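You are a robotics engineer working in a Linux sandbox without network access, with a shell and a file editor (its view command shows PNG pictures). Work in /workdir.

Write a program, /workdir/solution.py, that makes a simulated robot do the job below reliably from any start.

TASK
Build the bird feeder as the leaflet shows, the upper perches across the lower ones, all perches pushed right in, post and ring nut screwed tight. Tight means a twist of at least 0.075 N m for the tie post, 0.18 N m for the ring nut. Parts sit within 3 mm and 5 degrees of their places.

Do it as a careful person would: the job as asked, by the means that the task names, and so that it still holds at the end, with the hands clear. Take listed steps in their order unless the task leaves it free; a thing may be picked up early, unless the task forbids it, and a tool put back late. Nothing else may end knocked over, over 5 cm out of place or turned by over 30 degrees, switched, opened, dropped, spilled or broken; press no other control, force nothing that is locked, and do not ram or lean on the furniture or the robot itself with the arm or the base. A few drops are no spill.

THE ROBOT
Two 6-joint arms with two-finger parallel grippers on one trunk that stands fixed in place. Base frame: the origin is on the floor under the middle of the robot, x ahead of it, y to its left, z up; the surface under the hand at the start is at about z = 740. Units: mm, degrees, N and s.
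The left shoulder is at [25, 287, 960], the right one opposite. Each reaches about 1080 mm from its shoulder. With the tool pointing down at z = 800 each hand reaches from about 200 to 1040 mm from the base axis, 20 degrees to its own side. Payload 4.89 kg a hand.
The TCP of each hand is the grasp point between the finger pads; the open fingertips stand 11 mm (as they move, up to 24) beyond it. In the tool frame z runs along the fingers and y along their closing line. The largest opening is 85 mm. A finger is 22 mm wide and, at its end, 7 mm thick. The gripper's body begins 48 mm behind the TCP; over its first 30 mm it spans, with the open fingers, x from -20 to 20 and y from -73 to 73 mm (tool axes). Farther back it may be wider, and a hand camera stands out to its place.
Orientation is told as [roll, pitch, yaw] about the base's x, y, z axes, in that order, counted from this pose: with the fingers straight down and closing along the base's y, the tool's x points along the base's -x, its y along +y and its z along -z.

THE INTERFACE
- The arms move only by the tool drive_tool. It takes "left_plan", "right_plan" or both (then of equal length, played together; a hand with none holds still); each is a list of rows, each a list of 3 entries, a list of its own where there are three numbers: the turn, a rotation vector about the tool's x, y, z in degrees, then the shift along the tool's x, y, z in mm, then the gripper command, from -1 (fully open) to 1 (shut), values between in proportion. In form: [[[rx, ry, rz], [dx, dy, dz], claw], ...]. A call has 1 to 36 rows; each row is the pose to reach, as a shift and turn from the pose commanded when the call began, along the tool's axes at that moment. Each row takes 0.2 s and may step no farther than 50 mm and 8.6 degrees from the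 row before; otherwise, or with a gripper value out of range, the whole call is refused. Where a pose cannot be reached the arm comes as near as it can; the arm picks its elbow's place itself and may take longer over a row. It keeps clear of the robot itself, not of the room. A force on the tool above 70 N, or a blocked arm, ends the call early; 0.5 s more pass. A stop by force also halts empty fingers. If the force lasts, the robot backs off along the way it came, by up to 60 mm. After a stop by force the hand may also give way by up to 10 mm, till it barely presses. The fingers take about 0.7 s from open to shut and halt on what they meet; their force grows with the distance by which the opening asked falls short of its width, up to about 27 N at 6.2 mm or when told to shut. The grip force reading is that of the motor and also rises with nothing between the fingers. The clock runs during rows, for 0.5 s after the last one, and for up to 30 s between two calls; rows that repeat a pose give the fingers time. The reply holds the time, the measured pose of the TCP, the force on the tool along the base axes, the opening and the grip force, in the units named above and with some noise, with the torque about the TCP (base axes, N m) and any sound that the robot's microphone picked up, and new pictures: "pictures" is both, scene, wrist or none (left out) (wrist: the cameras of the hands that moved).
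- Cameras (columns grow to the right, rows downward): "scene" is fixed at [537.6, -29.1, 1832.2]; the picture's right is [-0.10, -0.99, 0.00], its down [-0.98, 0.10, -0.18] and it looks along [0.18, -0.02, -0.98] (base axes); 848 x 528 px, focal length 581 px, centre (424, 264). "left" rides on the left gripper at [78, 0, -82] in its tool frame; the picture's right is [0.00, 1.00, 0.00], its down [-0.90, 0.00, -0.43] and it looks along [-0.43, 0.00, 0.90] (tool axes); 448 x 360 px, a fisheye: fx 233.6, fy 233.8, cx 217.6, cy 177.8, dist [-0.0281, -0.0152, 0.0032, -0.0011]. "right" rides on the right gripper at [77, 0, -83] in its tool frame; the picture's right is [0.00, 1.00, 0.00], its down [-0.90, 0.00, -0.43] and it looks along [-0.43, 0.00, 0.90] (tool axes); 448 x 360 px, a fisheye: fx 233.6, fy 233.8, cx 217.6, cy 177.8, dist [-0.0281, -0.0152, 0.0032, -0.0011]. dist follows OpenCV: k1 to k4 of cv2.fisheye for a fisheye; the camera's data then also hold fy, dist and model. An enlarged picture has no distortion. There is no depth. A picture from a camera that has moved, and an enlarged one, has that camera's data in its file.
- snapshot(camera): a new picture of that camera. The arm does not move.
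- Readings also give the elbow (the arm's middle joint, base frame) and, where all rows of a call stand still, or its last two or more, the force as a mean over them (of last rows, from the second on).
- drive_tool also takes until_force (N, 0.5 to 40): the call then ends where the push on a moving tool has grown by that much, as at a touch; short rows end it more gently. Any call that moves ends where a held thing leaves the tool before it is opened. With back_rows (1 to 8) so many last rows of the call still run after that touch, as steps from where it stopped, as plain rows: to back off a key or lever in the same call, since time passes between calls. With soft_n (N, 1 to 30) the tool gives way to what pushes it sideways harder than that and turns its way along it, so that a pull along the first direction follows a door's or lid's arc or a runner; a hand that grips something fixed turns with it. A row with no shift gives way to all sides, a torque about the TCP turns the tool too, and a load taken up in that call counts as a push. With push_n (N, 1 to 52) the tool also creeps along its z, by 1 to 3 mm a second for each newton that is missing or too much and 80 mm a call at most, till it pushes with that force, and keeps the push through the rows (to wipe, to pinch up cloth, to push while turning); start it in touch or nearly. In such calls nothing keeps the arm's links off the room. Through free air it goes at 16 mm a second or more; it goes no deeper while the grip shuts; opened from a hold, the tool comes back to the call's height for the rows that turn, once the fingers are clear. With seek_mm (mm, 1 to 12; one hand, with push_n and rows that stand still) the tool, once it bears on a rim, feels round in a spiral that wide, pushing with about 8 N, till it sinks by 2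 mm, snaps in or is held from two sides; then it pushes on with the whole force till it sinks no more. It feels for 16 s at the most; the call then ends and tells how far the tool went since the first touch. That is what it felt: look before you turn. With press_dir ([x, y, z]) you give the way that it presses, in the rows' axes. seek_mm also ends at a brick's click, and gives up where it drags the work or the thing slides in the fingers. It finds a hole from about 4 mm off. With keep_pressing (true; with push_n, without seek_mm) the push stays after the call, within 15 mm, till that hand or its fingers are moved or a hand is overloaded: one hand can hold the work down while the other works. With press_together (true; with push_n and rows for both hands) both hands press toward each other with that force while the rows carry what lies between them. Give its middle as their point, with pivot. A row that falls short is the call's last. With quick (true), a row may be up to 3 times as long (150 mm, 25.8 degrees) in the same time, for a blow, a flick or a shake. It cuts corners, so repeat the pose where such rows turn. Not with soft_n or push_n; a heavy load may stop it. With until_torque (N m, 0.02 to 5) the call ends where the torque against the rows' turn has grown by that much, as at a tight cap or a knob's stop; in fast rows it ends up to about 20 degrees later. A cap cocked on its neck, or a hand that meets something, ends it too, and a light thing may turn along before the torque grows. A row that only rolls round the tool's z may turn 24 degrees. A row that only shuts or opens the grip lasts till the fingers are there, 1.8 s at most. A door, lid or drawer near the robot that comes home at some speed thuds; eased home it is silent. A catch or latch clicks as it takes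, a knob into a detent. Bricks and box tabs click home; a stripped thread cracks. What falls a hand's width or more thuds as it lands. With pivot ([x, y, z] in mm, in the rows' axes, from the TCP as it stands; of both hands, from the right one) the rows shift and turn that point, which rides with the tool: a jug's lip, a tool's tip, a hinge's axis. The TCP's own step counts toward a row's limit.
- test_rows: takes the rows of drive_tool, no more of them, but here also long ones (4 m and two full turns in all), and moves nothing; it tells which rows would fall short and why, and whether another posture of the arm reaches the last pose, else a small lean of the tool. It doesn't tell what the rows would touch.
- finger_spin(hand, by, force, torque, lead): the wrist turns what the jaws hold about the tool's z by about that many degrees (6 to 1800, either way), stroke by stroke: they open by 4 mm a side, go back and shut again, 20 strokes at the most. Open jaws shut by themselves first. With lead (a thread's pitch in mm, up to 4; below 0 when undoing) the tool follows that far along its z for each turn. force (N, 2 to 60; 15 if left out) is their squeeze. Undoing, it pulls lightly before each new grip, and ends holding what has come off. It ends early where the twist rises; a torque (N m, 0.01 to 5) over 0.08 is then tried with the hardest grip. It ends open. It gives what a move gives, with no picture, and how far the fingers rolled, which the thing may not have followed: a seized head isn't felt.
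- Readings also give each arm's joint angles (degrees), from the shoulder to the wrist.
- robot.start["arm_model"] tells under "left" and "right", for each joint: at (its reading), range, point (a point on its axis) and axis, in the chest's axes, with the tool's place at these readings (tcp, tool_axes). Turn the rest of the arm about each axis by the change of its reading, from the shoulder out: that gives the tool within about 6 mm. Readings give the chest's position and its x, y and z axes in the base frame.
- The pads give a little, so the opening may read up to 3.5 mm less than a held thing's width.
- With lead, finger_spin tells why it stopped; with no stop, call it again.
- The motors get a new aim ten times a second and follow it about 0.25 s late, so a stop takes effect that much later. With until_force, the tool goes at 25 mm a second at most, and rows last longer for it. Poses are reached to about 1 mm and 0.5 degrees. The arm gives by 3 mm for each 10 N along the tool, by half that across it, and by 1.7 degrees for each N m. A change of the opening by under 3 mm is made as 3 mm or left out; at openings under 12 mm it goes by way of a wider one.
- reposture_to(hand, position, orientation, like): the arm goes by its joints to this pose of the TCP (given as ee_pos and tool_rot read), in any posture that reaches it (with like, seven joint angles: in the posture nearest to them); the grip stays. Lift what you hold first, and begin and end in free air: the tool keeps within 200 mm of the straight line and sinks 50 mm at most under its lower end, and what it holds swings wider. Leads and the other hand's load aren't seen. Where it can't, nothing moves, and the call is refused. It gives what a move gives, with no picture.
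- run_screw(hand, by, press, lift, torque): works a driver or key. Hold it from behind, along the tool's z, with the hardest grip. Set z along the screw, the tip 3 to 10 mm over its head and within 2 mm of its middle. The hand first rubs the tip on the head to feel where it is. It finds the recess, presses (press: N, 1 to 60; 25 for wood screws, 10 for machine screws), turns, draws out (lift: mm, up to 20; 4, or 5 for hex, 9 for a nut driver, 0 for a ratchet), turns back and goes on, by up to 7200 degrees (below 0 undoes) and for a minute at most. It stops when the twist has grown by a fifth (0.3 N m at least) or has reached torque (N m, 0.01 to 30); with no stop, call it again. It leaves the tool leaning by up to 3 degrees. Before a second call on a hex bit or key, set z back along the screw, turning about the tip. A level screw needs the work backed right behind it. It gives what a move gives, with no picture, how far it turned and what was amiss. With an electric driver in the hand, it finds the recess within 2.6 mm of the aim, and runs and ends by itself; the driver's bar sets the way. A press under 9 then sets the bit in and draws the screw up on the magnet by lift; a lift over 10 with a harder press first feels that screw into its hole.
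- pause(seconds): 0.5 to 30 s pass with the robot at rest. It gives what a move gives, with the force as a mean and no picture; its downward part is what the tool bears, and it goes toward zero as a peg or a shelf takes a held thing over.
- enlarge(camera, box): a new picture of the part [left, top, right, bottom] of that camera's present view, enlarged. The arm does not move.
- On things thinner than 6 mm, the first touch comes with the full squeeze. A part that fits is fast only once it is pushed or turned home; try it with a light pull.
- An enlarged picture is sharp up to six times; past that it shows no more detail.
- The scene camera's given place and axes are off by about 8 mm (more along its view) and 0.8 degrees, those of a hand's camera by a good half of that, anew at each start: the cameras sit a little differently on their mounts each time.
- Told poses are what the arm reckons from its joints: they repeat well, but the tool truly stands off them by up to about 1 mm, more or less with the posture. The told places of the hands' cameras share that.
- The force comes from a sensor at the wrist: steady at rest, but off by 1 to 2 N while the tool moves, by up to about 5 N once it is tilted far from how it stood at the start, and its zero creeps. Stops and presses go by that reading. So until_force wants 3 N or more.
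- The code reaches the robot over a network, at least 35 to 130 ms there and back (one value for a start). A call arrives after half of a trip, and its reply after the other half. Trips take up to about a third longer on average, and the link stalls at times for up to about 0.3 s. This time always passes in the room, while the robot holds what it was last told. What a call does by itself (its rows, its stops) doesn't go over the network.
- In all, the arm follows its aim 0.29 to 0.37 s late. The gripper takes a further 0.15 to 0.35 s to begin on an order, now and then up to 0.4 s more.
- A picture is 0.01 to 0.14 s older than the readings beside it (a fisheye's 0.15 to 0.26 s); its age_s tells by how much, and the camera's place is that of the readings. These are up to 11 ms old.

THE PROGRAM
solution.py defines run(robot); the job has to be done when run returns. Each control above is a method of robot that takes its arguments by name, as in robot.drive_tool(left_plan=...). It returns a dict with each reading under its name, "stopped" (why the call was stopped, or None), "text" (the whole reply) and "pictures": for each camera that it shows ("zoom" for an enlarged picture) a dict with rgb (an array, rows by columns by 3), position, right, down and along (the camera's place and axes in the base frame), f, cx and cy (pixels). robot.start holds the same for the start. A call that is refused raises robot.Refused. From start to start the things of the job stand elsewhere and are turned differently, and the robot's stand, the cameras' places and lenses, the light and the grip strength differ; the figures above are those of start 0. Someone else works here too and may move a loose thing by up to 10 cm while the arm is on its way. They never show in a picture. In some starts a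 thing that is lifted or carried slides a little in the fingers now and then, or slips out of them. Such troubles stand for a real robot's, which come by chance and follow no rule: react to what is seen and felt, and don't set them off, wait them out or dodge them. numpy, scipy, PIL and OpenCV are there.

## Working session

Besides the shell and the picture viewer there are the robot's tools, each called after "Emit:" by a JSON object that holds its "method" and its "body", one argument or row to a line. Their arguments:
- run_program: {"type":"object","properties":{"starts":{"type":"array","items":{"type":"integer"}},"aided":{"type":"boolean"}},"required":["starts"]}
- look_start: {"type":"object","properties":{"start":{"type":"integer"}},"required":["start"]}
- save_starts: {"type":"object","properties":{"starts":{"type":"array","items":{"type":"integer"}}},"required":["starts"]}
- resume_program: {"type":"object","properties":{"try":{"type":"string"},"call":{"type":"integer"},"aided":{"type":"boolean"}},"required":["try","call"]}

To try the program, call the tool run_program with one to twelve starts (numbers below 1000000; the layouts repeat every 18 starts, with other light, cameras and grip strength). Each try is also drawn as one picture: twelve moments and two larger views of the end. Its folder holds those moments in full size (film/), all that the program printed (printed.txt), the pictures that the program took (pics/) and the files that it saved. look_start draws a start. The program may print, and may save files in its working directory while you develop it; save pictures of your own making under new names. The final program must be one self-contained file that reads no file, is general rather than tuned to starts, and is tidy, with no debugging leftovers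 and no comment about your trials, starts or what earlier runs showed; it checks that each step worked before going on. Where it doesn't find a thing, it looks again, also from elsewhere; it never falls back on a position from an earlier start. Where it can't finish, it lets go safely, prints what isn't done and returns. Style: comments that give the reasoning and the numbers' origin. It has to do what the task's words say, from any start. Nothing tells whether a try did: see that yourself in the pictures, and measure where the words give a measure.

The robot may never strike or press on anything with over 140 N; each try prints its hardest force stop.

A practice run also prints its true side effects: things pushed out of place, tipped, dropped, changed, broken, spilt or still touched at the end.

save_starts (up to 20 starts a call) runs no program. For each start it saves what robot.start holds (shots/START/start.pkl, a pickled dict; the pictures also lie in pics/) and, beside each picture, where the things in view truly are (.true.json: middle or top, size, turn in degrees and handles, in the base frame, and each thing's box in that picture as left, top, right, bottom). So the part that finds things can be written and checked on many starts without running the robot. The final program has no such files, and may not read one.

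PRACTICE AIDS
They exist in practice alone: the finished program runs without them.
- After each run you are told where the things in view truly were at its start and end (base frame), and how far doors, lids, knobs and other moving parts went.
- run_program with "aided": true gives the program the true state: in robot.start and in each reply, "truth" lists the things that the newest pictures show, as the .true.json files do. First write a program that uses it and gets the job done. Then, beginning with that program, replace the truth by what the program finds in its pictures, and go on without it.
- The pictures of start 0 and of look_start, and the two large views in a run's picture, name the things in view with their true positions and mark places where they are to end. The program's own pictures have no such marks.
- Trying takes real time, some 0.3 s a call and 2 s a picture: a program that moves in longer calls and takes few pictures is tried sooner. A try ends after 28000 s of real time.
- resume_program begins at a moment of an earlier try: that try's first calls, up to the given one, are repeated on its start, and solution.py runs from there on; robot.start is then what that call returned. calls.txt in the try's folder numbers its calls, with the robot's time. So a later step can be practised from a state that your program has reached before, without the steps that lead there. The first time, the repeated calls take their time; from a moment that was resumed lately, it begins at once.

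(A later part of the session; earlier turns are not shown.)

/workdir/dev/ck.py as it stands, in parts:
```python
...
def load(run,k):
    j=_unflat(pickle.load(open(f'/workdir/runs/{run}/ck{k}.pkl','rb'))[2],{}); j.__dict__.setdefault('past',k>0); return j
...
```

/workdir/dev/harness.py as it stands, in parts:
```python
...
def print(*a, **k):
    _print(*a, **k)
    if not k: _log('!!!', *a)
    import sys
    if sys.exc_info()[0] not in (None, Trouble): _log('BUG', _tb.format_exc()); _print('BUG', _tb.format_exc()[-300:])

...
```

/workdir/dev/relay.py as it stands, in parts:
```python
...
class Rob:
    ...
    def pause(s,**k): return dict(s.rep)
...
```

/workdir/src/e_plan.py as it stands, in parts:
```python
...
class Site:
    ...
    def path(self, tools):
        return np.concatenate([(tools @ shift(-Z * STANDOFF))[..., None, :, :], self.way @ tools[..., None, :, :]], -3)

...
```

View /workdir/pics/t.png

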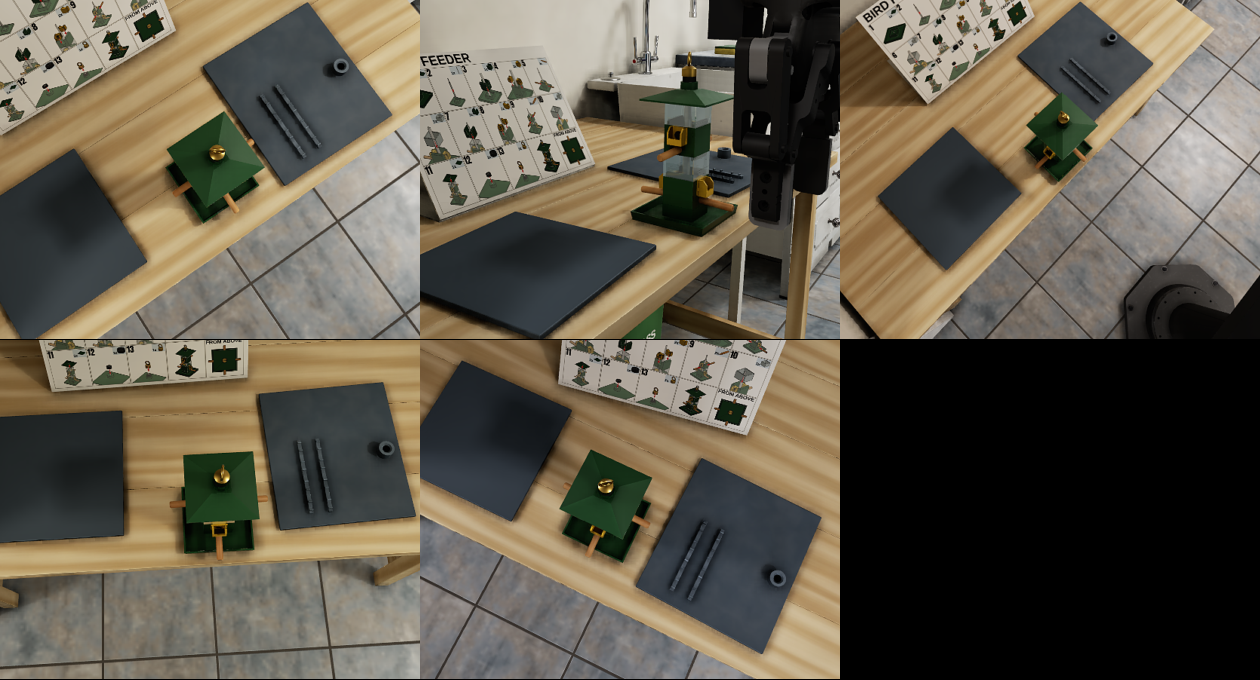

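Emit:
{"method": "run_program", "body": {
  "starts": [228,229,230,231,232]
}}

```text
start 228: the program ran to its end; ended at 3157 s after 1835 calls; force stops 0; side effects: bf eye on the floor; picture: runs/050_start228/film.png
truly, at the start (base frame, mm): seed dish middle [762.0, 73.0, 754.0], turned -84.0 degrees; port collar middle [855.0, 471.0, 781.0], turned -173.0 degrees; feeding port middle [831.0, 406.0, 763.0], turned 105.0 degrees; perch middle [670.0, -118.0, 762.0], turned -90.0 degrees; feeding port middle [651.0, 410.0, 763.0], turned 120.0 degrees; perch middle [712.0, -118.0, 762.0], turned -90.0 degrees; seed tube middle [777.0, 342.0, 769.0], turned -179.0 degrees; port collar middle [860.0, 319.0, 781.0], turned -101.0 degrees; feeding port middle [756.0, 452.0, 763.0], turned -98.0 degrees; perch middle [754.0, -118.0, 762.0], turned -90.0 degrees; feeding port middle [706.0, 390.0, 763.0], turned 1.0 degrees; perch middle [796.0, -118.0, 762.0], turned -90.0 degrees; seed tube middle [732.0, 249.0, 769.0], turned 11.0 degrees; feeder roof middle [919.0, -206.0, 767.0], turned -146.0 degrees; rain washer middle [810.0, -190.0, 753.0], turned 65.0 degrees; tie post middle [770.0, -278.0, 866.0], turned -90.0 degrees
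truly, at the end (base frame, mm): seed dish middle [661.0, 72.0, 754.0], turned 90.0 degrees; port collar middle [661.0, 72.0, 790.0], turned 0.0 degrees; feeding port middle [662.0, 105.0, 888.0], turned 90.0 degrees; perch middle [710.0, 73.0, 775.0], turned 1.0 degrees; feeding port middle [694.0, 72.0, 800.0], turned 0.0 degrees; perch middle [612.0, 73.0, 775.0], turned 179.0 degrees; seed tube middle [661.0, 72.0, 922.0], turned 180.0 degrees; port collar middle [661.0, 72.0, 878.0], turned -90.0 degrees; feeding port middle [628.0, 72.0, 800.0], turned -180.0 degrees; perch middle [661.0, 121.0, 863.0], turned 91.0 degrees; feeding port middle [661.0, 39.0, 888.0], turned -90.0 degrees; perch middle [661.0, 23.0, 863.0], turned -89.0 degrees; seed tube middle [661.0, 72.0, 834.0], turned -90.0 degrees; feeder roof middle [660.0, 71.0, 953.0], turned 180.0 degrees; rain washer middle [660.0, 72.0, 975.0], turned 97.0 degrees; tie post middle [661.0, 72.0, 873.0], turned -179.0 degrees
dish: the jaws shut to 0 mm on a part of 56 mm
ring nut: the jaws shut to 0 mm on a part of 24 mm
ring nut: a ring nut is not to be found
ring nut: a ring nut is not to be found
ring nut: a ring nut is not to be found
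ring nut: a ring nut is not to be found
ring nut: a ring nut is not to be found
ring nut: a ring nut is not to be found
ring nut: a ring nut is not to be found
ring nut: a ring nut is not to be found
ring nut: a ring nut is not to be found
ring nut: a ring nut is not to be found
ring nut: a ring nut is not to be found
ring nut: a ring nut is not to be found
ring nut: a ring nut is not to be found
Not done: ring nut, last look at the perches

start 229: the program ran to its end; ended at 1472 s after 582 calls; force stops 0; side effects: none; picture: runs/050_start229/film.png
truly, at the start (base frame, mm): seed dish middle [819.0, 5.0, 754.0], turned -86.0 degrees; port collar middle [884.0, 382.0, 781.0], turned 40.0 degrees; feeding port middle [658.0, 373.0, 763.0], turned -177.0 degrees; perch middle [680.0, -221.0, 762.0], turned -94.0 degrees; feeding port middle [818.0, 344.0, 763.0], turned -158.0 degrees; perch middle [722.0, -224.0, 762.0], turned -94.0 degrees; seed tube middle [748.0, 396.0, 769.0], turned -98.0 degrees; port collar middle [914.0, 192.0, 776.0], turned 59.0 degrees; feeding port middle [647.0, 221.0, 763.0], turned -10.0 degrees; perch middle [764.0, -227.0, 762.0], turned -94.0 degrees; feeding port middle [673.0, 86.0, 754.0], turned -67.0 degrees; perch middle [806.0, -229.0, 762.0], turned -94.0 degrees; seed tube middle [728.0, 313.0, 769.0], turned 11.0 degrees; feeder roof middle [895.0, -349.0, 767.0], turned 3.0 degrees; rain washer middle [706.0, -292.0, 753.0], turned -147.0 degrees; tie post middle [770.0, -387.0, 866.0], turned -94.0 degrees
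truly, at the end (base frame, mm): seed dish middle [713.0, -38.0, 754.0], turned -180.0 degrees; port collar middle [714.0, -38.0, 878.0], turned -89.0 degrees; feeding port middle [746.0, -38.0, 800.0], turned 0.0 degrees; perch middle [762.0, -37.0, 775.0], turned 2.0 degrees; feeding port middle [680.0, -38.0, 800.0], turned -180.0 degrees; perch middle [715.0, -87.0, 863.0], turned -88.0 degrees; seed tube middle [714.0, -38.0, 922.0], turned -89.0 degrees; port collar middle [713.0, -38.0, 790.0], turned 0.0 degrees; feeding port middle [714.0, -5.0, 888.0], turned 91.0 degrees; perch middle [713.0, 11.0, 863.0], turned 92.0 degrees; feeding port middle [714.0, -71.0, 888.0], turned -89.0 degrees; perch middle [664.0, -39.0, 775.0], turned -179.0 degrees; seed tube middle [714.0, -38.0, 834.0], turned -90.0 degrees; feeder roof middle [714.0, -38.0, 953.0], turned 0.0 degrees; rain washer middle [713.0, -38.0, 975.0], turned 174.0 degrees; tie post middle [713.0, -38.0, 873.0], turned -29.0 degrees
The feeder is built.

start 230: the program ran to its end; ended at 1559 s after 645 calls; force stops 0; side effects: none; picture: runs/050_start230/film.png
truly, at the start (base frame, mm): seed dish middle [903.0, 119.0, 754.0], turned -104.0 degrees; port collar middle [978.0, 445.0, 781.0], turned -17.0 degrees; feeding port middle [818.0, 391.0, 763.0], turned 119.0 degrees; perch middle [777.0, -119.0, 762.0], turned -90.0 degrees; feeding port middle [773.0, 405.0, 763.0], turned 180.0 degrees; perch middle [819.0, -119.0, 762.0], turned -90.0 degrees; seed tube middle [870.0, 485.0, 769.0], turned -138.0 degrees; port collar middle [980.0, 342.0, 781.0], turned 163.0 degrees; feeding port middle [778.0, 219.0, 754.0], turned -102.0 degrees; perch middle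 [861.0, -119.0, 762.0], turned -90.0 degrees; feeding port middle [924.0, 242.0, 763.0], turned -105.0 degrees; perch middle [903.0, -119.0, 762.0], turned -90.0 degrees; seed tube middle [836.0, 295.0, 769.0], turned -143.0 degrees; feeder roof middle [1004.0, -224.0, 767.0], turned -58.0 degrees; rain washer middle [840.0, -268.0, 753.0], turned -50.0 degrees; tie post middle [877.0, -279.0, 866.0], turned -90.0 degrees
truly, at the end (base frame, mm): seed dish middle [735.0, 43.0, 754.0], turned -1.0 degrees; port collar middle [736.0, 43.0, 878.0], turned -91.0 degrees; feeding port middle [735.0, 10.0, 888.0], turned -91.0 degrees; perch middle [686.0, 44.0, 775.0], turned 180.0 degrees; feeding port middle [768.0, 42.0, 800.0], turned -1.0 degrees; perch middle [784.0, 42.0, 775.0], turned 0.0 degrees; seed tube middle [735.0, 43.0, 922.0], turned -1.0 degrees; port collar middle [735.0, 43.0, 790.0], turned 179.0 degrees; feeding port middle [736.0, 76.0, 888.0], turned 89.0 degrees; perch middle [735.0, -6.0, 863.0], turned -91.0 degrees; feeding port middle [702.0, 44.0, 800.0], turned 179.0 degrees; perch middle [736.0, 92.0, 863.0], turned 90.0 degrees; seed tube middle [735.0, 43.0, 834.0], turned -1.0 degrees; feeder roof middle [735.0, 43.0, 953.0], turned 89.0 degrees; rain washer middle [735.0, 44.0, 975.0], turned 164.0 degrees; tie post middle [735.0, 43.0, 873.0], turned 94.0 degrees
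The feeder is built.

start 231: the program ran to its end; ended at 1545 s after 600 calls; force stops 0; side effects: none; picture: runs/050_start231/film.png
truly, at the start (base frame, mm): seed dish middle [782.0, 47.0, 754.0], turned -98.0 degrees; port collar middle [928.0, 407.0, 778.0], turned -10.0 degrees; feeding port middle [704.0, 408.0, 763.0], turned 57.0 degrees; perch middle [682.0, -180.0, 762.0], turned -92.0 degrees; feeding port middle [821.0, 447.0, 763.0], turned 26.0 degrees; perch middle [724.0, -181.0, 762.0], turned -92.0 degrees; seed tube middle [770.0, 325.0, 769.0], turned 115.0 degrees; port collar middle [899.0, 305.0, 781.0], turned 124.0 degrees; feeding port middle [705.0, 255.0, 763.0], turned -82.0 degrees; perch middle [766.0, -183.0, 762.0], turned -92.0 degrees; feeding port middle [806.0, 185.0, 763.0], turned -42.0 degrees; perch middle [808.0, -184.0, 762.0], turned -92.0 degrees; seed tube middle [662.0, 170.0, 765.0], turned 86.0 degrees; feeder roof middle [963.0, -297.0, 763.0], turned -144.0 degrees; rain washer middle [724.0, -327.0, 753.0], turned 166.0 degrees; tie post middle [776.0, -343.0, 866.0], turned -92.0 degrees
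truly, at the end (base frame, mm): seed dish middle [696.0, 7.0, 754.0], turned 92.0 degrees; port collar middle [696.0, 7.0, 790.0], turned -178.0 degrees; feeding port middle [729.0, 8.0, 800.0], turned 2.0 degrees; perch middle [696.0, 56.0, 863.0], turned 91.0 degrees; feeding port middle [698.0, -26.0, 888.0], turned -88.0 degrees; perch middle [647.0, 5.0, 775.0], turned -177.0 degrees; seed tube middle [697.0, 7.0, 834.0], turned 2.0 degrees; port collar middle [697.0, 7.0, 878.0], turned -88.0 degrees; feeding port middle [696.0, 40.0, 888.0], turned 92.0 degrees; perch middle [699.0, -42.0, 863.0], turned -87.0 degrees; feeding port middle [663.0, 6.0, 800.0], turned -178.0 degrees; perch middle [746.0, 9.0, 775.0], turned 3.0 degrees; seed tube middle [697.0, 7.0, 922.0], turned -178.0 degrees; feeder roof middle [696.0, 8.0, 953.0], turned -178.0 degrees; rain washer middle [696.0, 8.0, 975.0], turned 174.0 degrees; tie post middle [696.0, 8.0, 873.0], turned -134.0 degrees
The feeder is built.

start 232: the program ran to its end; ended at 1541 s after 608 calls; force stops 0; side effects: none; picture: runs/050_start232/film.png
truly, at the start (base frame, mm): seed dish middle [821.0, 45.0, 754.0], turned -115.0 degrees; port collar middle [860.0, 407.0, 781.0], turned -90.0 degrees; feeding port middle [676.0, 342.0, 763.0], turned -67.0 degrees; perch middle [660.0, -177.0, 762.0], turned -89.0 degrees; feeding port middle [805.0, 177.0, 760.0], turned -134.0 degrees; perch middle [702.0, -176.0, 762.0], turned -89.0 degrees; seed tube middle [765.0, 408.0, 769.0], turned 89.0 degrees; port collar middle [875.0, 332.0, 781.0], turned 101.0 degrees; feeding port middle [669.0, 432.0, 763.0], turned 127.0 degrees; perch middle [744.0, -176.0, 762.0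], turned -89.0 degrees; feeding port middle [696.0, 188.0, 763.0], turned -112.0 degrees; perch middle [786.0, -175.0, 762.0], turned -89.0 degrees; seed tube middle [690.0, 248.0, 769.0], turned -91.0 degrees; feeder roof middle [860.0, -295.0, 767.0], turned -89.0 degrees; rain washer middle [768.0, -277.0, 753.0], turned 94.0 degrees; tie post middle [763.0, -335.0, 866.0], turned -89.0 degrees
truly, at the end (base frame, mm): seed dish middle [690.0, 10.0, 754.0], turned 89.0 degrees; port collar middle [691.0, 11.0, 878.0], turned 90.0 degrees; feeding port middle [657.0, 10.0, 800.0], turned 179.0 degrees; perch middle [739.0, 10.0, 775.0], turned 0.0 degrees; feeding port middle [691.0, 44.0, 888.0], turned 90.0 degrees; perch middle [692.0, 60.0, 863.0], turned 89.0 degrees; seed tube middle [691.0, 11.0, 834.0], turned -1.0 degrees; port collar middle [690.0, 10.0, 790.0], turned 179.0 degrees; feeding port middle [724.0, 10.0, 800.0], turned -1.0 degrees; perch middle [691.0, -38.0, 863.0], turned -89.0 degrees; feeding port middle [691.0, -22.0, 888.0], turned -90.0 degrees; perch middle [641.0, 10.0, 775.0], turned -180.0 degrees; seed tube middle [691.0, 11.0, 922.0], turned -90.0 degrees; feeder roof middle [691.0, 10.0, 953.0], turned -90.0 degrees; rain washer middle [690.0, 11.0, 975.0], turned -174.0 degrees; tie post middle [690.0, 10.0, 873.0], turned -171.0 degrees
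The feeder is built.
```

```bash
cd /workdir; python3 - <<'EOF'
import cv2,numpy as np,glob
ims=[cv2.resize(cv2.imread(sorted(glob.glob(f'runs/050_start{s}/film/*.png'))[-1]),(640,400))[40:400,100:560] for s in (229,230,231,232)]
cv2.imwrite('pics/t.png',np.vstack([np.hstack(ims[:2]),np.hstack(ims[2:])]))
import json,os
run='050_start228'
calls=[l.split() for l in open(f'/workdir/runs/{run}/calls.txt')]; E=[c for c in calls if c[-1]=='enlarge']
fs=sorted(glob.glob(f'/workdir/runs/{run}/pics/*_zoom.json'),key=lambda f:int(os.path.basename(f).split('_')[0]))
p=[c for c in calls if c[-1]=='pause']; print(p[:6]); k=int(p[2][0])
print(';'.join(c[0]+' '+c[1]+' '+c[-1][:2] for c in calls[k-40:k]))
last=None
for c,f in zip(E,fs):
    if k-45<int(c[0])<k:
        d=json.load(open(f)); print(c[0],c[1],os.path.basename(f),np.round(d['position']).tolist(),np.round(d['along'],2).tolist())
EOF
```

```text
[['98', '123.3', 's', 'pause'], ['99', '124.5', 's', 'pause'], ['608', '1340.2', 's', 'pause'], ['609', '1341.3', 's', 'pause'], ['707', '1490.7', 's', 'pause'], ['708', '1491.9', 's', 'pause']]
569 1252.1 en;570 1253.4 en;571 1254.7 dr;572 1257.7 dr;573 1259.1 dr;574 1261.6 dr;575 1261.8 en;576 1262.1 en;577 1265.0 dr;578 1269.3 dr;579 1269.4 en;580 1271.0 dr;581 1274.9 dr;582 1276.5 dr;583 1279.1 dr;584 1284.4 dr;585 1284.5 en;586 1285.0 en;587 1285.3 en;588 1286.7 dr;589 1291.8 dr;590 1293.4 dr;591 1296.0 dr;592 1296.1 en;593 1296.4 en;594 1305.8 dr;595 1312.2 dr;596 1312.3 en;597 1314.0 dr;598 1318.0 dr;599 1320.0 dr;600 1325.4 dr;601 1327.0 dr;602 1327.1 en;603 1329.3 dr;604 1333.3 dr;605 1334.9 dr;606 1336.5 dr;607 1339.0 dr;608 1340.2 pa
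564 1246.1 616_zoom.json [582.0, 70.0, 1078.0] [0.43, 0.01, -0.9]
565 1247.3 617_zoom.json [582.0, 70.0, 1078.0] [0.43, 0.01, -0.9]
569 1252.1 621_zoom.json [580.0, 70.0, 1079.0] [0.44, 0.01, -0.9]
570 1253.4 622_zoom.json [580.0, 70.0, 1079.0] [0.44, 0.01, -0.9]
575 1261.8 627_zoom.json [561.0, 71.0, 1121.0] [0.55, -0.0, -0.84]
576 1262.1 628_zoom.json [561.0, 71.0, 1121.0] [0.55, -0.0, -0.84]
579 1269.4 631_zoom.json [731.0, -186.0, 923.0] [0.43, -0.01, -0.9]
585 1284.5 637_zoom.json [592.0, 33.0, 1115.0] [0.38, 0.22, -0.9]
586 1285.0 638_zoom.json [592.0, 33.0, 1115.0] [0.38, 0.22, -0.9]
587 1285.3 639_zoom.json [592.0, 33.0, 1115.0] [0.38, 0.22, -0.9]
592 1296.1 644_zoom.json [590.0, 32.0, 1146.0] [0.38, 0.22, -0.9]
593 1296.4 645_zoom.json [590.0, 32.0, 1146.0] [0.38, 0.22, -0.9]
596 1312.3 649_zoom.json [660.0, 266.0, 893.0] [0.0, -1.0, -0.09]
602 1327.1 655_zoom.json [604.0, -217.0, 940.0] [0.17, -0.0, -0.98]
```

View /workdir/pics/t.png

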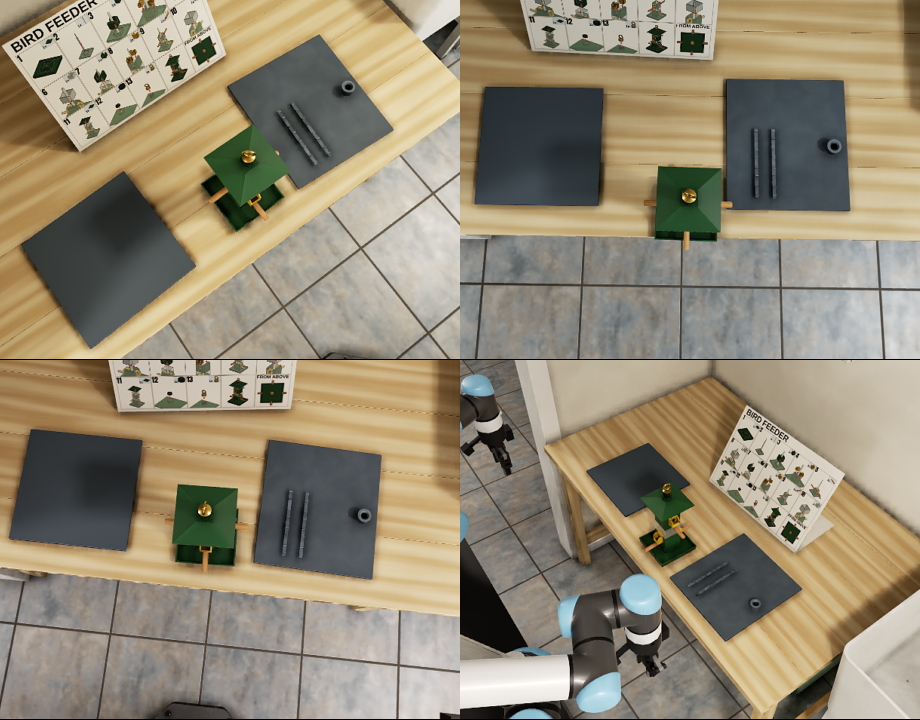

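```bash
cd /workdir; python3 - <<'EOF'
import cv2,numpy as np,glob
r='runs/050_start228/'
fl=sorted(glob.glob(r+'film/*.png')); print([f.split('/')[-1] for f in fl])
a=cv2.imread(r+'pics/655_zoom.png'); print(a.shape)
b=cv2.imread(r+'pics/000_scene.png')
cv2.imwrite('pics/t.png',np.hstack([cv2.resize(a,(int(a.shape[1]*528/a.shape[0]),528)),b]))
EOF
sed -n '/def refit/,/def sign_of/p' src/f_bench.py | head -40
```

```text
['00_0s.png', '01_64s.png', '02_124s.png', '03_231s.png', '04_470s.png', '05_723s.png', '06_1054s.png', '07_1306s.png', '08_1609s.png', '09_2092s.png', '10_2580s.png', '11_3157s.png']
(448, 448, 3)
    def refit(self, picture, thing, sigma, frame=None, hands=(), expected=None, tries=16):
        """The Fit of a thing near its known (or another) pose, leaving out what other things and the hands hide."""
        shape, sight = thing.kind.shape, unit(thing.middle - picture.eye)
        expected = thing.pose if expected is None else expected
        blockers = [arm.hand for arm in self.arms if arm in hands or arm is self.steadying]
        for other in self.things:
            aside = norm(np.cross(other.middle - thing.middle, sight))
            if other is not thing and not other.kind.shape.clear and aside < other.kind.shape.radius + shape.radius:
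                if thing.kind is not FOOT or other.kind not in (POST, HOLDER):
                    blockers.append((other.kind.shape, other.pose))
        frame = shift(apply(expected, shape.middle)) if frame is None else frame
        roll = 0
        if thing.kind is NUT:
            # Gripping or spinning leaves its ring at any angle. That is allowed for in the fit, but not passed on.
            roll = six(inv(expected) @ locate(picture, shape, expected, expected, [2, 2, 2, 2, 2, 55], blockers).pose)[5]
        fit = locate(picture, shape, expected @ turn(Z * roll), frame, sigma, blockers, tries, tries // 5)
        fit.pose = fit.pose @ turn(Z * -roll)
        return fit

    def settle(self, picture, thing, fit, hands):
        """One view tells little of a part's distance. If the part lies flat, the height of its floor tells the rest."""
        kind, shape, middle = thing.kind, thing.kind.shape, apply(fit.pose, thing.kind.shape.middle)
        ups = [fit.pose[:3, :3] @ up for up in kind.ups]
        if kind in (PERCH, POST, WASHER):
            # A round part lies on any of its sides.
            axis = fit.pose[:3, 0 if kind is PERCH else 2]
            ups.append(unit(Z - axis * axis[2]))
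        up = max(ups, key=lambda up: up[2])
        flat = about(shift(middle), turn(unit(np.cross(up, Z)) * angle(up, Z))) @ fit.pose
        lowest, sight, fits = apply(flat, shape.corners)[:, 2].min(), unit(middle - picture.eye), []
        floors = {FOOT: [TRAY], PERCH: [RACK_TOP, TRAY, TABLE]}.get(kind, [TRAY, TABLE])
        # A perch has few lines, and fits well at any distance.
        reach, least = (17, .7 * fit.score) if kind is PERCH else (7, .87 * fit.score)
        for floor in [TABLE + 3.8, TABLE + 15] if self.is_on_feeder(thing) else floors:  # the dish's floor and its rim
            # A tray's edge tilts the post by only 2 degrees.
            if angle(up, Z) < (1.5 if kind is POST else max(5, 200 / shape.radius)) and abs(floor - lowest) < reach:
                expected = shift(sight * (floor - lowest) / min(sight[2], -.3)) @ flat
                if DISH.shape.distance(apply(inv(self.dish.pose) @ expected, shape.skin)).min() > -1.2:
                    fits.append(self.refit(picture, thing, [2, 2, .3, .3, .3, 2], None, hands, expected))
        return max([other for other in fits if other.score > least], key=lambda other: other.score, default=fit)
```

View /workdir/pics/t.png

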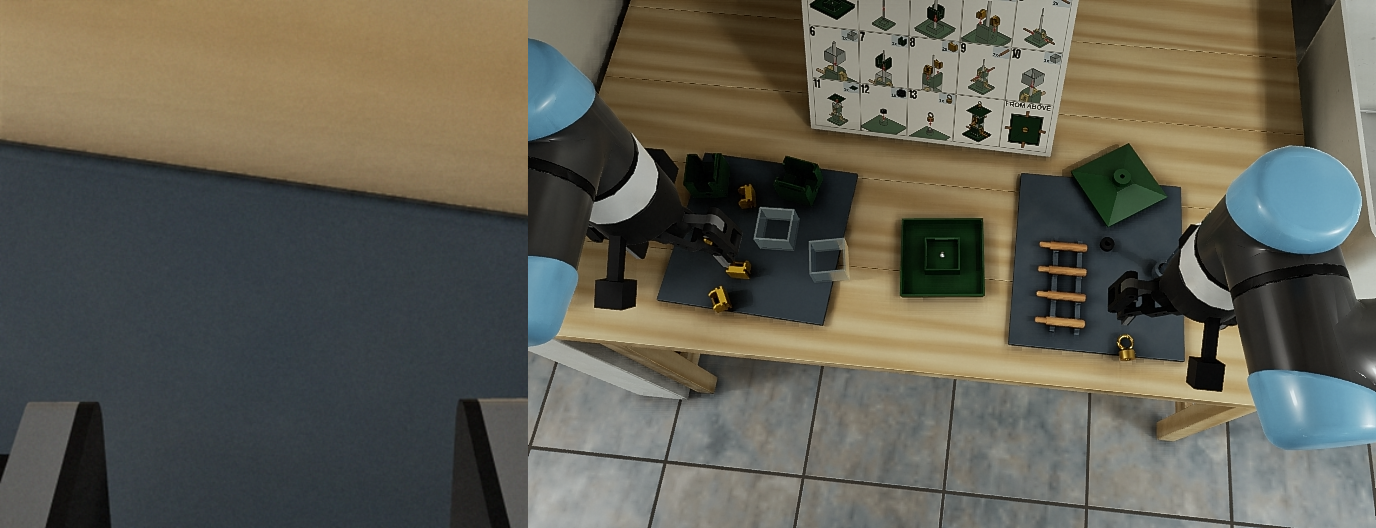

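```bash
cd /workdir; python3 - <<'EOF'
import cv2,numpy as np,glob
fl=sorted(glob.glob('runs/050_start228/film/*.png'))[:9]
ims=[]
for f in fl:
    i=cv2.resize(cv2.imread(f),(848,528))[200:528,380:800].copy(); cv2.putText(i,f.split('_')[-1][:-4],(5,20),0,.7,(0,0,255),2); ims.append(i)
cv2.imwrite('pics/t.png',np.vstack([np.hstack(ims[k:k+3]) for k in (0,3,6)]))
EOF
```

```text
(no output)
```

View /workdir/pics/t.png

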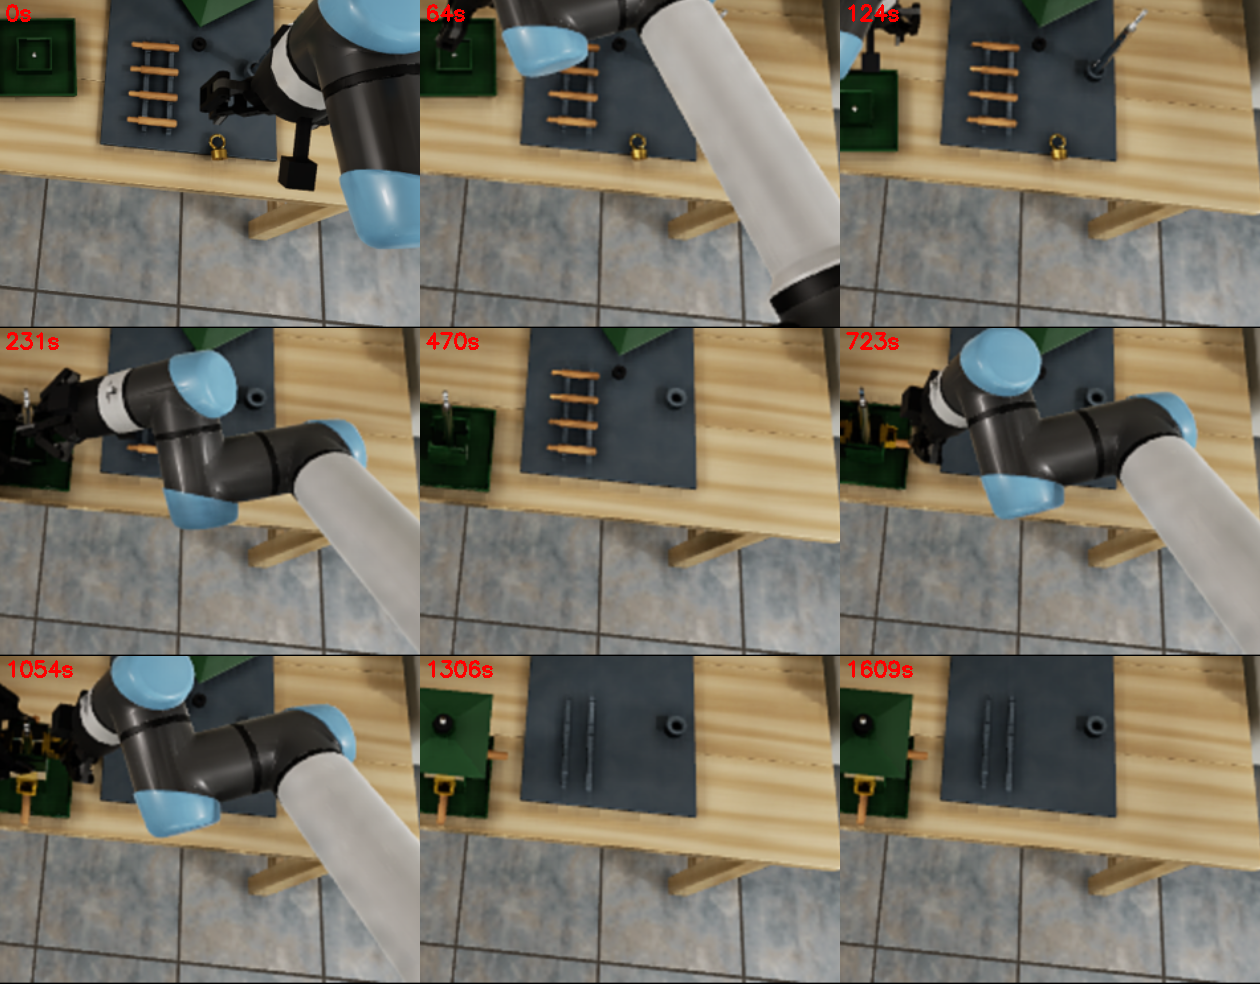

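```bash
cd /workdir; python3 - <<'EOF'
import numpy as np,glob,json,os
run='050_start228'
calls=[l.split() for l in open(f'/workdir/runs/{run}/calls.txt')]; E=[c for c in calls if c[-1]=='enlarge']
fs=sorted(glob.glob(f'/workdir/runs/{run}/pics/*_zoom.json'),key=lambda f:int(os.path.basename(f).split('_')[0]))
last=None
for c,f in zip(E,fs):
    if 124<float(c[1])<480:
        d=json.load(open(f)); p=np.round(d['position']).tolist()
        if p!=last: print(c[0],c[1],os.path.basename(f)[:3],p,np.round(d['along'],2).tolist())
        last=p
print(';'.join(c[0]+' '+c[1]+' '+c[-1][:2] for c in calls if 180<float(c[1])<300))
EOF
grep -n "BALL" src/*.py | head; sed -n '/^def forward/,/^def joints_for/p' src/d_arm.py
```

```text
102 129.4 118 [627.0, 239.0, 1220.0] [0.56, 0.0, -0.83]
119 139.6 137 [629.0, -241.0, 1220.0] [0.55, 0.0, -0.83]
137 155.2 156 [595.0, 92.0, 918.0] [0.42, 0.04, -0.9]
146 178.7 167 [583.0, 68.0, 918.0] [0.43, 0.01, -0.9]
148 185.5 170 [660.0, 174.0, 907.0] [0.0, -0.57, -0.82]
154 199.5 177 [600.0, -277.0, 910.0] [0.95, 0.0, -0.32]
160 216.7 184 [659.0, -49.0, 928.0] [0.0, 0.94, -0.34]
161 217.1 185 [660.0, -49.0, 928.0] [0.0, 0.94, -0.34]
165 225.7 190 [646.0, -51.0, 892.0] [-0.0, 0.94, -0.34]
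171 234.9 197 [659.0, -97.0, 923.0] [0.0, 0.94, -0.34]
174 241.1 200 [591.0, 30.0, 1099.0] [0.37, 0.22, -0.9]
187 379.6 217 [668.0, 251.0, 1020.0] [-0.05, -0.95, -0.32]
190 389.1 220 [679.0, 453.0, 847.0] [0.94, 0.11, -0.33]
197 406.1 228 [534.0, 72.0, 1056.0] [0.94, -0.0, -0.33]
200 408.5 231 [534.0, 71.0, 1047.0] [0.94, -0.01, -0.33]
204 420.9 236 [536.0, 72.0, 822.0] [0.94, -0.01, -0.33]
210 430.6 242 [488.0, 71.0, 856.0] [0.94, -0.01, -0.33]
214 437.8 246 [584.0, 89.0, 1093.0] [0.42, -0.11, -0.9]
223 460.8 256 [678.0, 143.0, 1093.0] [-0.11, -0.41, -0.91]
226 471.4 260 [573.0, 554.0, 868.0] [0.42, -0.71, -0.57]
147 185.3 dr;148 185.5 en;149 186.9 dr;150 190.9 dr;151 192.9 dr;152 195.6 dr;153 199.4 dr;154 199.5 en;155 201.0 dr;156 205.0 dr;157 206.5 dr;158 209.2 dr;159 216.5 dr;160 216.7 en;161 217.1 en;162 218.4 dr;163 223.6 dr;164 225.6 dr;165 225.7 en;166 226.2 en;167 227.5 dr;168 231.1 dr;169 232.2 dr;170 234.8 dr;171 234.9 en;172 235.2 en;173 240.9 dr;174 241.1 en;175 242.4 dr;176 246.2 dr;177 247.6 dr
src/d_arm.py:11:BALL = 56  # radius of the balls that enclose the arm's links
src/e_plan.py:57:        points.append((forward(side, q)[1][:, None] + BALL * unit(block(*[(-3, -1, 1, 3)] * 3))).reshape(-1, 3))
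src/e_plan.py:83:        apart = self.tree.query(balls, distance_upper_bound=BALL + enough)[0].min()
src/e_plan.py:84:        return min(apart, balls[:, 2].min() - TRAY, self.table.off_ends(balls).min(), BALL + enough) - BALL
src/e_plan.py:208:        return np.where(np.minimum(balls[..., 2] - TRAY, site.room.table.off_ends(balls)).min((1, 2)) > BALL + 12, 0, np.inf)
def forward(side, q):
    """The tool's pose and the centres of the arm's balls, for any array of joint angles."""
    pan, lift, elbow, pitch, yaw, roll = np.moveaxis(q, -1, 0)
    plane = swivel(Z, -pan)
    upper, fore, link = (plane @ swivel(Y, a) for a in (lift, lift + elbow, lift + elbow - pitch))
    R = link @ swivel(X, yaw) @ swivel(Y, roll) @ STRAIGHT
    aside = 134 * plane[..., 1]
    legs = [(425 * upper[..., 2], 5), (aside, 2), (392 * fore[..., 2], 6), (-aside, 2), (100 * link[..., 0], 2), (50 * R[..., 2], 1)]
    balls = (PAN - aside)[..., None, :] + np.cumsum(np.stack([leg / n for leg, n in legs for _ in range(n)], -2), -2)
    tools = np.zeros(pan.shape + (4, 4))
    tools[..., :3, :3], tools[..., :3, 3], tools[..., 3, 3] = R, balls[..., -1, :] + 192 * R[..., 2], 1
    return mirror(side, tools), balls * [1, side, 1]


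def fingertip(gap):
    """How far the fingertips stand beyond the TCP: 11 mm when open, 24 mm when nearly shut."""
    return 24 - 13 * (max(gap / 2 - 4.6, 0) / 37.9) ** 2.1


def hand_boxes(narrow, wide):
    """(low, high) corners, in tool axes and on the +y side, of the hand as it moves between two openings."""
    inner, outer, near, far = narrow / 2, wide / 2, fingertip(wide), fingertip(narrow)
    return np.array([[(-11, inner, near - 37.5), (11, outer + 7.5, far)],  # pad
                     [(-8, inner + 7, near - 37.5), (8, outer + 15, far - 12)],  # back of the finger
                     [(-19.5, inner + 1.5, near - 60), (19.5, outer + 31, far - 38.5)],  # knuckle
                     [(-20, -75, -85), (20, 61 + .28 * outer, -48)],  # palm and linkage
                     [(-38, -38, -142), (38, 38, -78)],  # body
                     [(-59, -20, -126), (-37, 20, -78)],  # block at its back
                     [(37, -21, -125), (111, 21, -69)]])  # camera


@lru_cache(None)
def hand_shape(gap):
    return Shape(mirrored([block(*box.T) for box in hand_boxes(gap, gap)[:6]], 1), step=8)


def eased(steps):
    """Shares of a way that is so many full steps long, with shorter steps at both ends."""
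    n = int(steps) + 3 if steps > 2 else int(steps) + 1
    weights = np.minimum(np.minimum(np.arange(n), np.arange(n)[::-1]) + 1, 3)
    return np.cumsum(weights) / weights.sum()


class Arm:
    """One arm with its hand and camera.

    load: the thing it holds. taken, hold: that thing's pose in tool axes, as it was gripped and as it was last seen.
    goal: where it is to go, in the dish's axes.
    width: the opening that the jaws shut to. aimed: where the tool would stand if nothing pushed on it.
    """

    def __init__(self, robot, side):
        self.robot, self.side, self.name = robot, side, "left" if side == LEFT else "right"
        self.read(robot.start)
        self.asked = self.width = self.gap
        self.load = self.taken = self.hold = self.goal = None
        self.lens = {key: value for key, value in robot.start["pictures"][self.name].items() if key != "rgb"}
        self.camera = inv(self.tool) @ Picture.told(robot.start["pictures"][self.name]).camera
        self.mount = np.eye(4)  # from the camera's told place to its true one, in tool axes

    def read(self, reply):
        position, angles, joints, self.force, self.torque = (np.array(reply[f"{self.name}_{key}"]) for key in (
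            "ee_pos", "tool_rot", "joint angles", "contact_force", "wrist_torque"))
        self.gap = float(reply[f"{self.name}_finger_gap"])
        self.tool = self.aimed = pose(Rotation.from_euler("xyz", angles, degrees=True).as_matrix() @ DOWN, position)
        self.joints = np.delete(joints, 2)  # the third reading is a joint that this arm does not have
        return reply

    def drive(self, poses, **options):
        """Goes through the poses; returns the last reply."""
        while True:
            # In free air the rows are reckoned from the measured pose, so that errors do not add up.
            rows = [six(inv(self.aimed if self.is_pressing else self.tool) @ T) for T in poses[:36]]
            # Past half a turn a rotation vector flips, so a new call begins before that.
            rows = list(itertools.takewhile(lambda row: norm(row[3:]) < 170, rows))
            claw = float(np.clip(1 - 2 * self.asked / WIDEST, -1, 1))
            plan = [[row[3:].tolist(), row[:3].tolist(), claw] for row in rows]
            reply = self.read(self.robot.drive_tool(**{self.name + "_plan": plan}, **options))
            reached, poses = poses[len(rows) - 1], poses[len(rows):]
            if not reply["stopped"] and "push_n" not in options:
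                self.aimed = reached
            if self.load:
                self.load.pose = self.tool @ self.hold
                if self.is_empty:
                    raise Trouble(f"the {self.load.kind.name} slipped out of the {self.name} hand")
            if reply["stopped"] or not poses or not self.is_at(reached, 6):
                return reply

    @property
    def hand(self):
        """The hand as something that hides things from a camera."""
        return hand_shape(round(self.gap)), self.tool

    @property
    def is_empty(self):
        return self.gap < self.width - 5

    @property
    def is_pressing(self):
        """The arm gives by 1.5 to 3 mm for each 10 N, so that a push shows as a lag behind its aim."""
        return 1.5 < norm((self.aimed - self.tool)[:3, 3]) < 25 and norm(self.force) > 5

    @property
    def grasp(self):
        """The present hold on the load, in the form that grasps_of gives."""
        return inv(self.hold)[None], np.array([self.width]), np.zeros(1)

    def is_at(self, target, mm):
        off = six(inv(self.tool) @ target)
        return norm(off[:3]) < mm and norm(off[3:]) < 1.4

    def line(self, target, step):
        """Poses along the straight way to a target; rows may be 50 mm and 8.6 degrees long, and these stay under that."""
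        way = six(inv(self.tool) @ target)
        return [self.tool @ motion(way * share) for share in eased(max(norm(way[:3]) / step, norm(way[3:]) / 7))]

    def follow(self, poses):
        """Moves through free air. The last pose is repeated so that the arm is at rest when it is read."""
        reply = self.drive(poses + poses[-1:])
        if reply["stopped"] or not self.is_at(poses[-1], 8):
            raise Trouble(f"the {self.name} arm was stopped on its way ({reply['stopped'] or 'fell short'})")

    def move(self, target, step=25):
        self.follow(self.line(target, step))

    def feel(self, target, force, step):
        """Moves until the push has grown by force; returns the mm that are left of the way."""
        way = unit(target[:3, 3] - self.tool[:3, 3])
        self.drive(self.line(target, step), until_force=force)
        return float((target[:3, 3] - self.tool[:3, 3]) @ way)

    def grip(self, gap):
        if self.is_pressing:
            # The push is eased off first, or the hand would lunge as it lets go.
            self.drive([self.tool] * 2)
        self.asked, self.aimed = gap, self.tool
        self.drive([self.tool])

    def open_to(self, gap):
        if self.asked == 0 or abs(gap - self.gap) > 2:
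            self.grip(gap)

    def seek(self, way, width, force):
        """Pushes along a way and feels round for a hole."""
        self.drive([self.tool] * 2, push_n=force, seek_mm=width, press_dir=(way @ self.tool[:3, :3]).tolist())

    def tighten(self, torque):
        """Spins what the jaws hold down a thread of 1 mm pitch; tells whether the twist rose well above torque."""
        stalls = 0
        for _ in range(7):  # a call makes about three turns, and the threads take about six
            # A good third more leaves room for the sensor's error.
            stop = self.read(self.robot.finger_spin(hand=self.name, by=1800, force=20, torque=1.2 * torque + .022, lead=1))["stopped"]
            stalls += bool(stop)
            if "torque asked for" in (stop or ""):
                return True
            if stalls == 3:
                # A weak grip slips before that, and the reply tells at what twist.
                return any(float(twist) > 1.1 * torque for twist in re.findall(r"about ([\d.]+) N m", stop))
        return False

    def picture(self, point, radius):
        """An enlarged picture of what is within radius of a point."""
        x, y, z = apply(inv(self.tool @ self.mount @ self.camera), point)
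        off_axis = np.arctan2(np.hypot(x, y), z)
        bent = off_axis * (1 + np.dot(self.lens["dist"], off_axis ** np.array([2, 4, 6, 8])))
        middle = np.array([self.lens["cx"], self.lens["cy"]]) + self.lens["f"] * bent * unit(np.array([x, y]))
        # A box of under 75 px would be enlarged more than six times, which shows no more.
        half = np.clip(self.lens["f"] * np.arctan(radius / norm([x, y, z])), 38, 150)
        middle = np.clip(middle, half, np.array([448, 360]) - half)
        box = np.r_[middle - half, middle + half].astype(int).tolist()
        told = Picture.told(self.robot.enlarge(camera=self.name, box=box)["pictures"]["zoom"])
        return told.seen_from(about(self.tool, self.mount) @ told.camera)

    def overview(self):
        """A picture of all the table that lies before the fingers, from tiles of 22 degrees that overlap a little."""
        self.open_to(WIDEST)
        eye = (self.tool @ self.camera)[:3, 3]
        tiles = [self.picture(eye + rot(-Y * pitch) @ rot(X * aside) @ Z * -500, 100) for pitch in (2, 20, 38) for aside in range(-38, 39, 19)]
        return Picture.stitched(tiles).less(*self.hand)
```

```bash
cd /workdir; cat > solution.py <<'EOF'
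def run(robot):
    s=robot.start
    print(s["stopped"], [s[k] for k in ("right_ee_pos","right_tool_rot","right_joint angles")], [l for l in s["text"].splitlines() if "heard" in l])
    robot.snapshot(camera="scene")
    r=robot.pause(seconds=3); print([l for l in r["text"].splitlines() if "heard" in l])
    robot.snapshot(camera="scene")
EOF
```

```text
(no output)
```

Emit:
{"method": "resume_program", "body": {
  "try": "050_start228",
  "call": 159,
  "aided": true
}}

```text
start 228: the program ran to its end; ended at 220 s after 3 calls; force stops 0; side effects: bf eye on the floor; bf dish is still touched; bf post is still touched; picture: runs/051_start228/film.png
truly, at the start (base frame, mm): seed dish middle [762.0, 73.0, 754.0], turned -84.0 degrees; port collar middle [855.0, 471.0, 781.0], turned -173.0 degrees; feeding port middle [831.0, 406.0, 763.0], turned 105.0 degrees; perch middle [670.0, -118.0, 762.0], turned -90.0 degrees; feeding port middle [651.0, 410.0, 763.0], turned 120.0 degrees; perch middle [712.0, -118.0, 762.0], turned -90.0 degrees; seed tube middle [777.0, 342.0, 769.0], turned -179.0 degrees; port collar middle [860.0, 319.0, 781.0], turned -101.0 degrees; feeding port middle [756.0, 452.0, 763.0], turned -98.0 degrees; perch middle [754.0, -118.0, 762.0], turned -90.0 degrees; feeding port middle [706.0, 390.0, 763.0], turned 1.0 degrees; perch middle [796.0, -118.0, 762.0], turned -90.0 degrees; seed tube middle [732.0, 249.0, 769.0], turned 11.0 degrees; feeder roof middle [919.0, -206.0, 767.0], turned -146.0 degrees; rain washer middle [810.0, -190.0, 753.0], turned 65.0 degrees; tie post middle [770.0, -278.0, 866.0], turned -90.0 degrees
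truly, at the end (base frame, mm): seed dish middle [660.0, 68.0, 754.0], turned -90.0 degrees; port collar middle [855.0, 471.0, 781.0], turned -173.0 degrees; feeding port middle [831.0, 406.0, 763.0], turned 105.0 degrees; perch middle [670.0, -118.0, 762.0], turned -90.0 degrees; feeding port middle [651.0, 410.0, 763.0], turned 120.0 degrees; perch middle [712.0, -118.0, 762.0], turned -90.0 degrees; seed tube middle [777.0, 342.0, 769.0], turned -179.0 degrees; port collar middle [860.0, 319.0, 781.0], turned -101.0 degrees; feeding port middle [756.0, 452.0, 763.0], turned -98.0 degrees; perch middle [754.0, -118.0, 762.0], turned -90.0 degrees; feeding port middle [706.0, 390.0, 763.0], turned 1.0 degrees; perch middle [796.0, -118.0, 762.0], turned -90.0 degrees; seed tube middle [732.0, 249.0, 769.0], turned 11.0 degrees; feeder roof middle [919.0, -206.0, 767.0], turned -146.0 degrees; rain washer middle [810.0, -190.0, 753.0], turned 65.0 degrees; tie post middle [661.0, 71.0, 929.0], turned 0.0 degrees
None [[660.2, 64.0, 923.1], [-0.1, -44.9, 90.0], [16.2, 36.4, 0.0, 90.3, 142.4, 47.4, -67.6]] []
[]
```

```bash
cd /workdir; cp solution.py dev/probe228.py; cp dev/final_049.py solution.py; d=$(ls -d runs/* | tail -1); echo $d; ls $d/pics | tail -4
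```

```text
runs/051_start228
185_scene.json
185_scene.png
187_scene.json
187_scene.png
```

```bash
cd /workdir; cp dev/probe228.py solution.py
```

```text
(no output)
```

Emit:
{"method": "resume_program", "body": {
  "try": "050_start228",
  "call": 158,
  "aided": true
}}

```text
start 228: the program ran to its end; ended at 213 s after 3 calls; force stops 0; side effects: bf eye on the floor; bf dish is still touched; bf post is still touched; picture: runs/052_start228/film.png
truly, at the start (base frame, mm): seed dish middle [762.0, 73.0, 754.0], turned -84.0 degrees; port collar middle [855.0, 471.0, 781.0], turned -173.0 degrees; feeding port middle [831.0, 406.0, 763.0], turned 105.0 degrees; perch middle [670.0, -118.0, 762.0], turned -90.0 degrees; feeding port middle [651.0, 410.0, 763.0], turned 120.0 degrees; perch middle [712.0, -118.0, 762.0], turned -90.0 degrees; seed tube middle [777.0, 342.0, 769.0], turned -179.0 degrees; port collar middle [860.0, 319.0, 781.0], turned -101.0 degrees; feeding port middle [756.0, 452.0, 763.0], turned -98.0 degrees; perch middle [754.0, -118.0, 762.0], turned -90.0 degrees; feeding port middle [706.0, 390.0, 763.0], turned 1.0 degrees; perch middle [796.0, -118.0, 762.0], turned -90.0 degrees; seed tube middle [732.0, 249.0, 769.0], turned 11.0 degrees; feeder roof middle [919.0, -206.0, 767.0], turned -146.0 degrees; rain washer middle [810.0, -190.0, 753.0], turned 65.0 degrees; tie post middle [770.0, -278.0, 866.0], turned -90.0 degrees
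truly, at the end (base frame, mm): seed dish middle [660.0, 68.0, 754.0], turned -90.0 degrees; port collar middle [855.0, 471.0, 781.0], turned -173.0 degrees; feeding port middle [831.0, 406.0, 763.0], turned 105.0 degrees; perch middle [670.0, -118.0, 762.0], turned -90.0 degrees; feeding port middle [651.0, 410.0, 763.0], turned 120.0 degrees; perch middle [712.0, -118.0, 762.0], turned -90.0 degrees; seed tube middle [777.0, 342.0, 769.0], turned -179.0 degrees; port collar middle [860.0, 319.0, 781.0], turned -101.0 degrees; feeding port middle [756.0, 452.0, 763.0], turned -98.0 degrees; perch middle [754.0, -118.0, 762.0], turned -90.0 degrees; feeding port middle [706.0, 390.0, 763.0], turned 1.0 degrees; perch middle [796.0, -118.0, 762.0], turned -90.0 degrees; seed tube middle [732.0, 249.0, 769.0], turned 11.0 degrees; feeder roof middle [919.0, -206.0, 767.0], turned -146.0 degrees; rain washer middle [810.0, -190.0, 753.0], turned 65.0 degrees; tie post middle [770.0, -277.0, 910.0], turned -90.0 degrees
None [[763.0, -276.9, 904.6], [0.6, -45.0, -0.2], [0.8, 32.4, 0.0, 110.7, 188.1, 90.1, 0.7]] ['heard: thud, thud, thud, thud']
[]
```

```bash
cd /workdir; cp dev/final_049.py solution.py; d=$(ls -d runs/* | tail -1); echo $d; python3 - <<EOF
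import cv2,numpy as np,glob
a=cv2.imread(sorted(glob.glob('$d/pics/18*_scene.png'))[0]); b=cv2.imread('runs/050_start228/pics/177_zoom.png')
cv2.imwrite('pics/t.png',np.hstack([a,cv2.resize(b,(528,528))]))
EOF
```

```text
runs/052_start228
```

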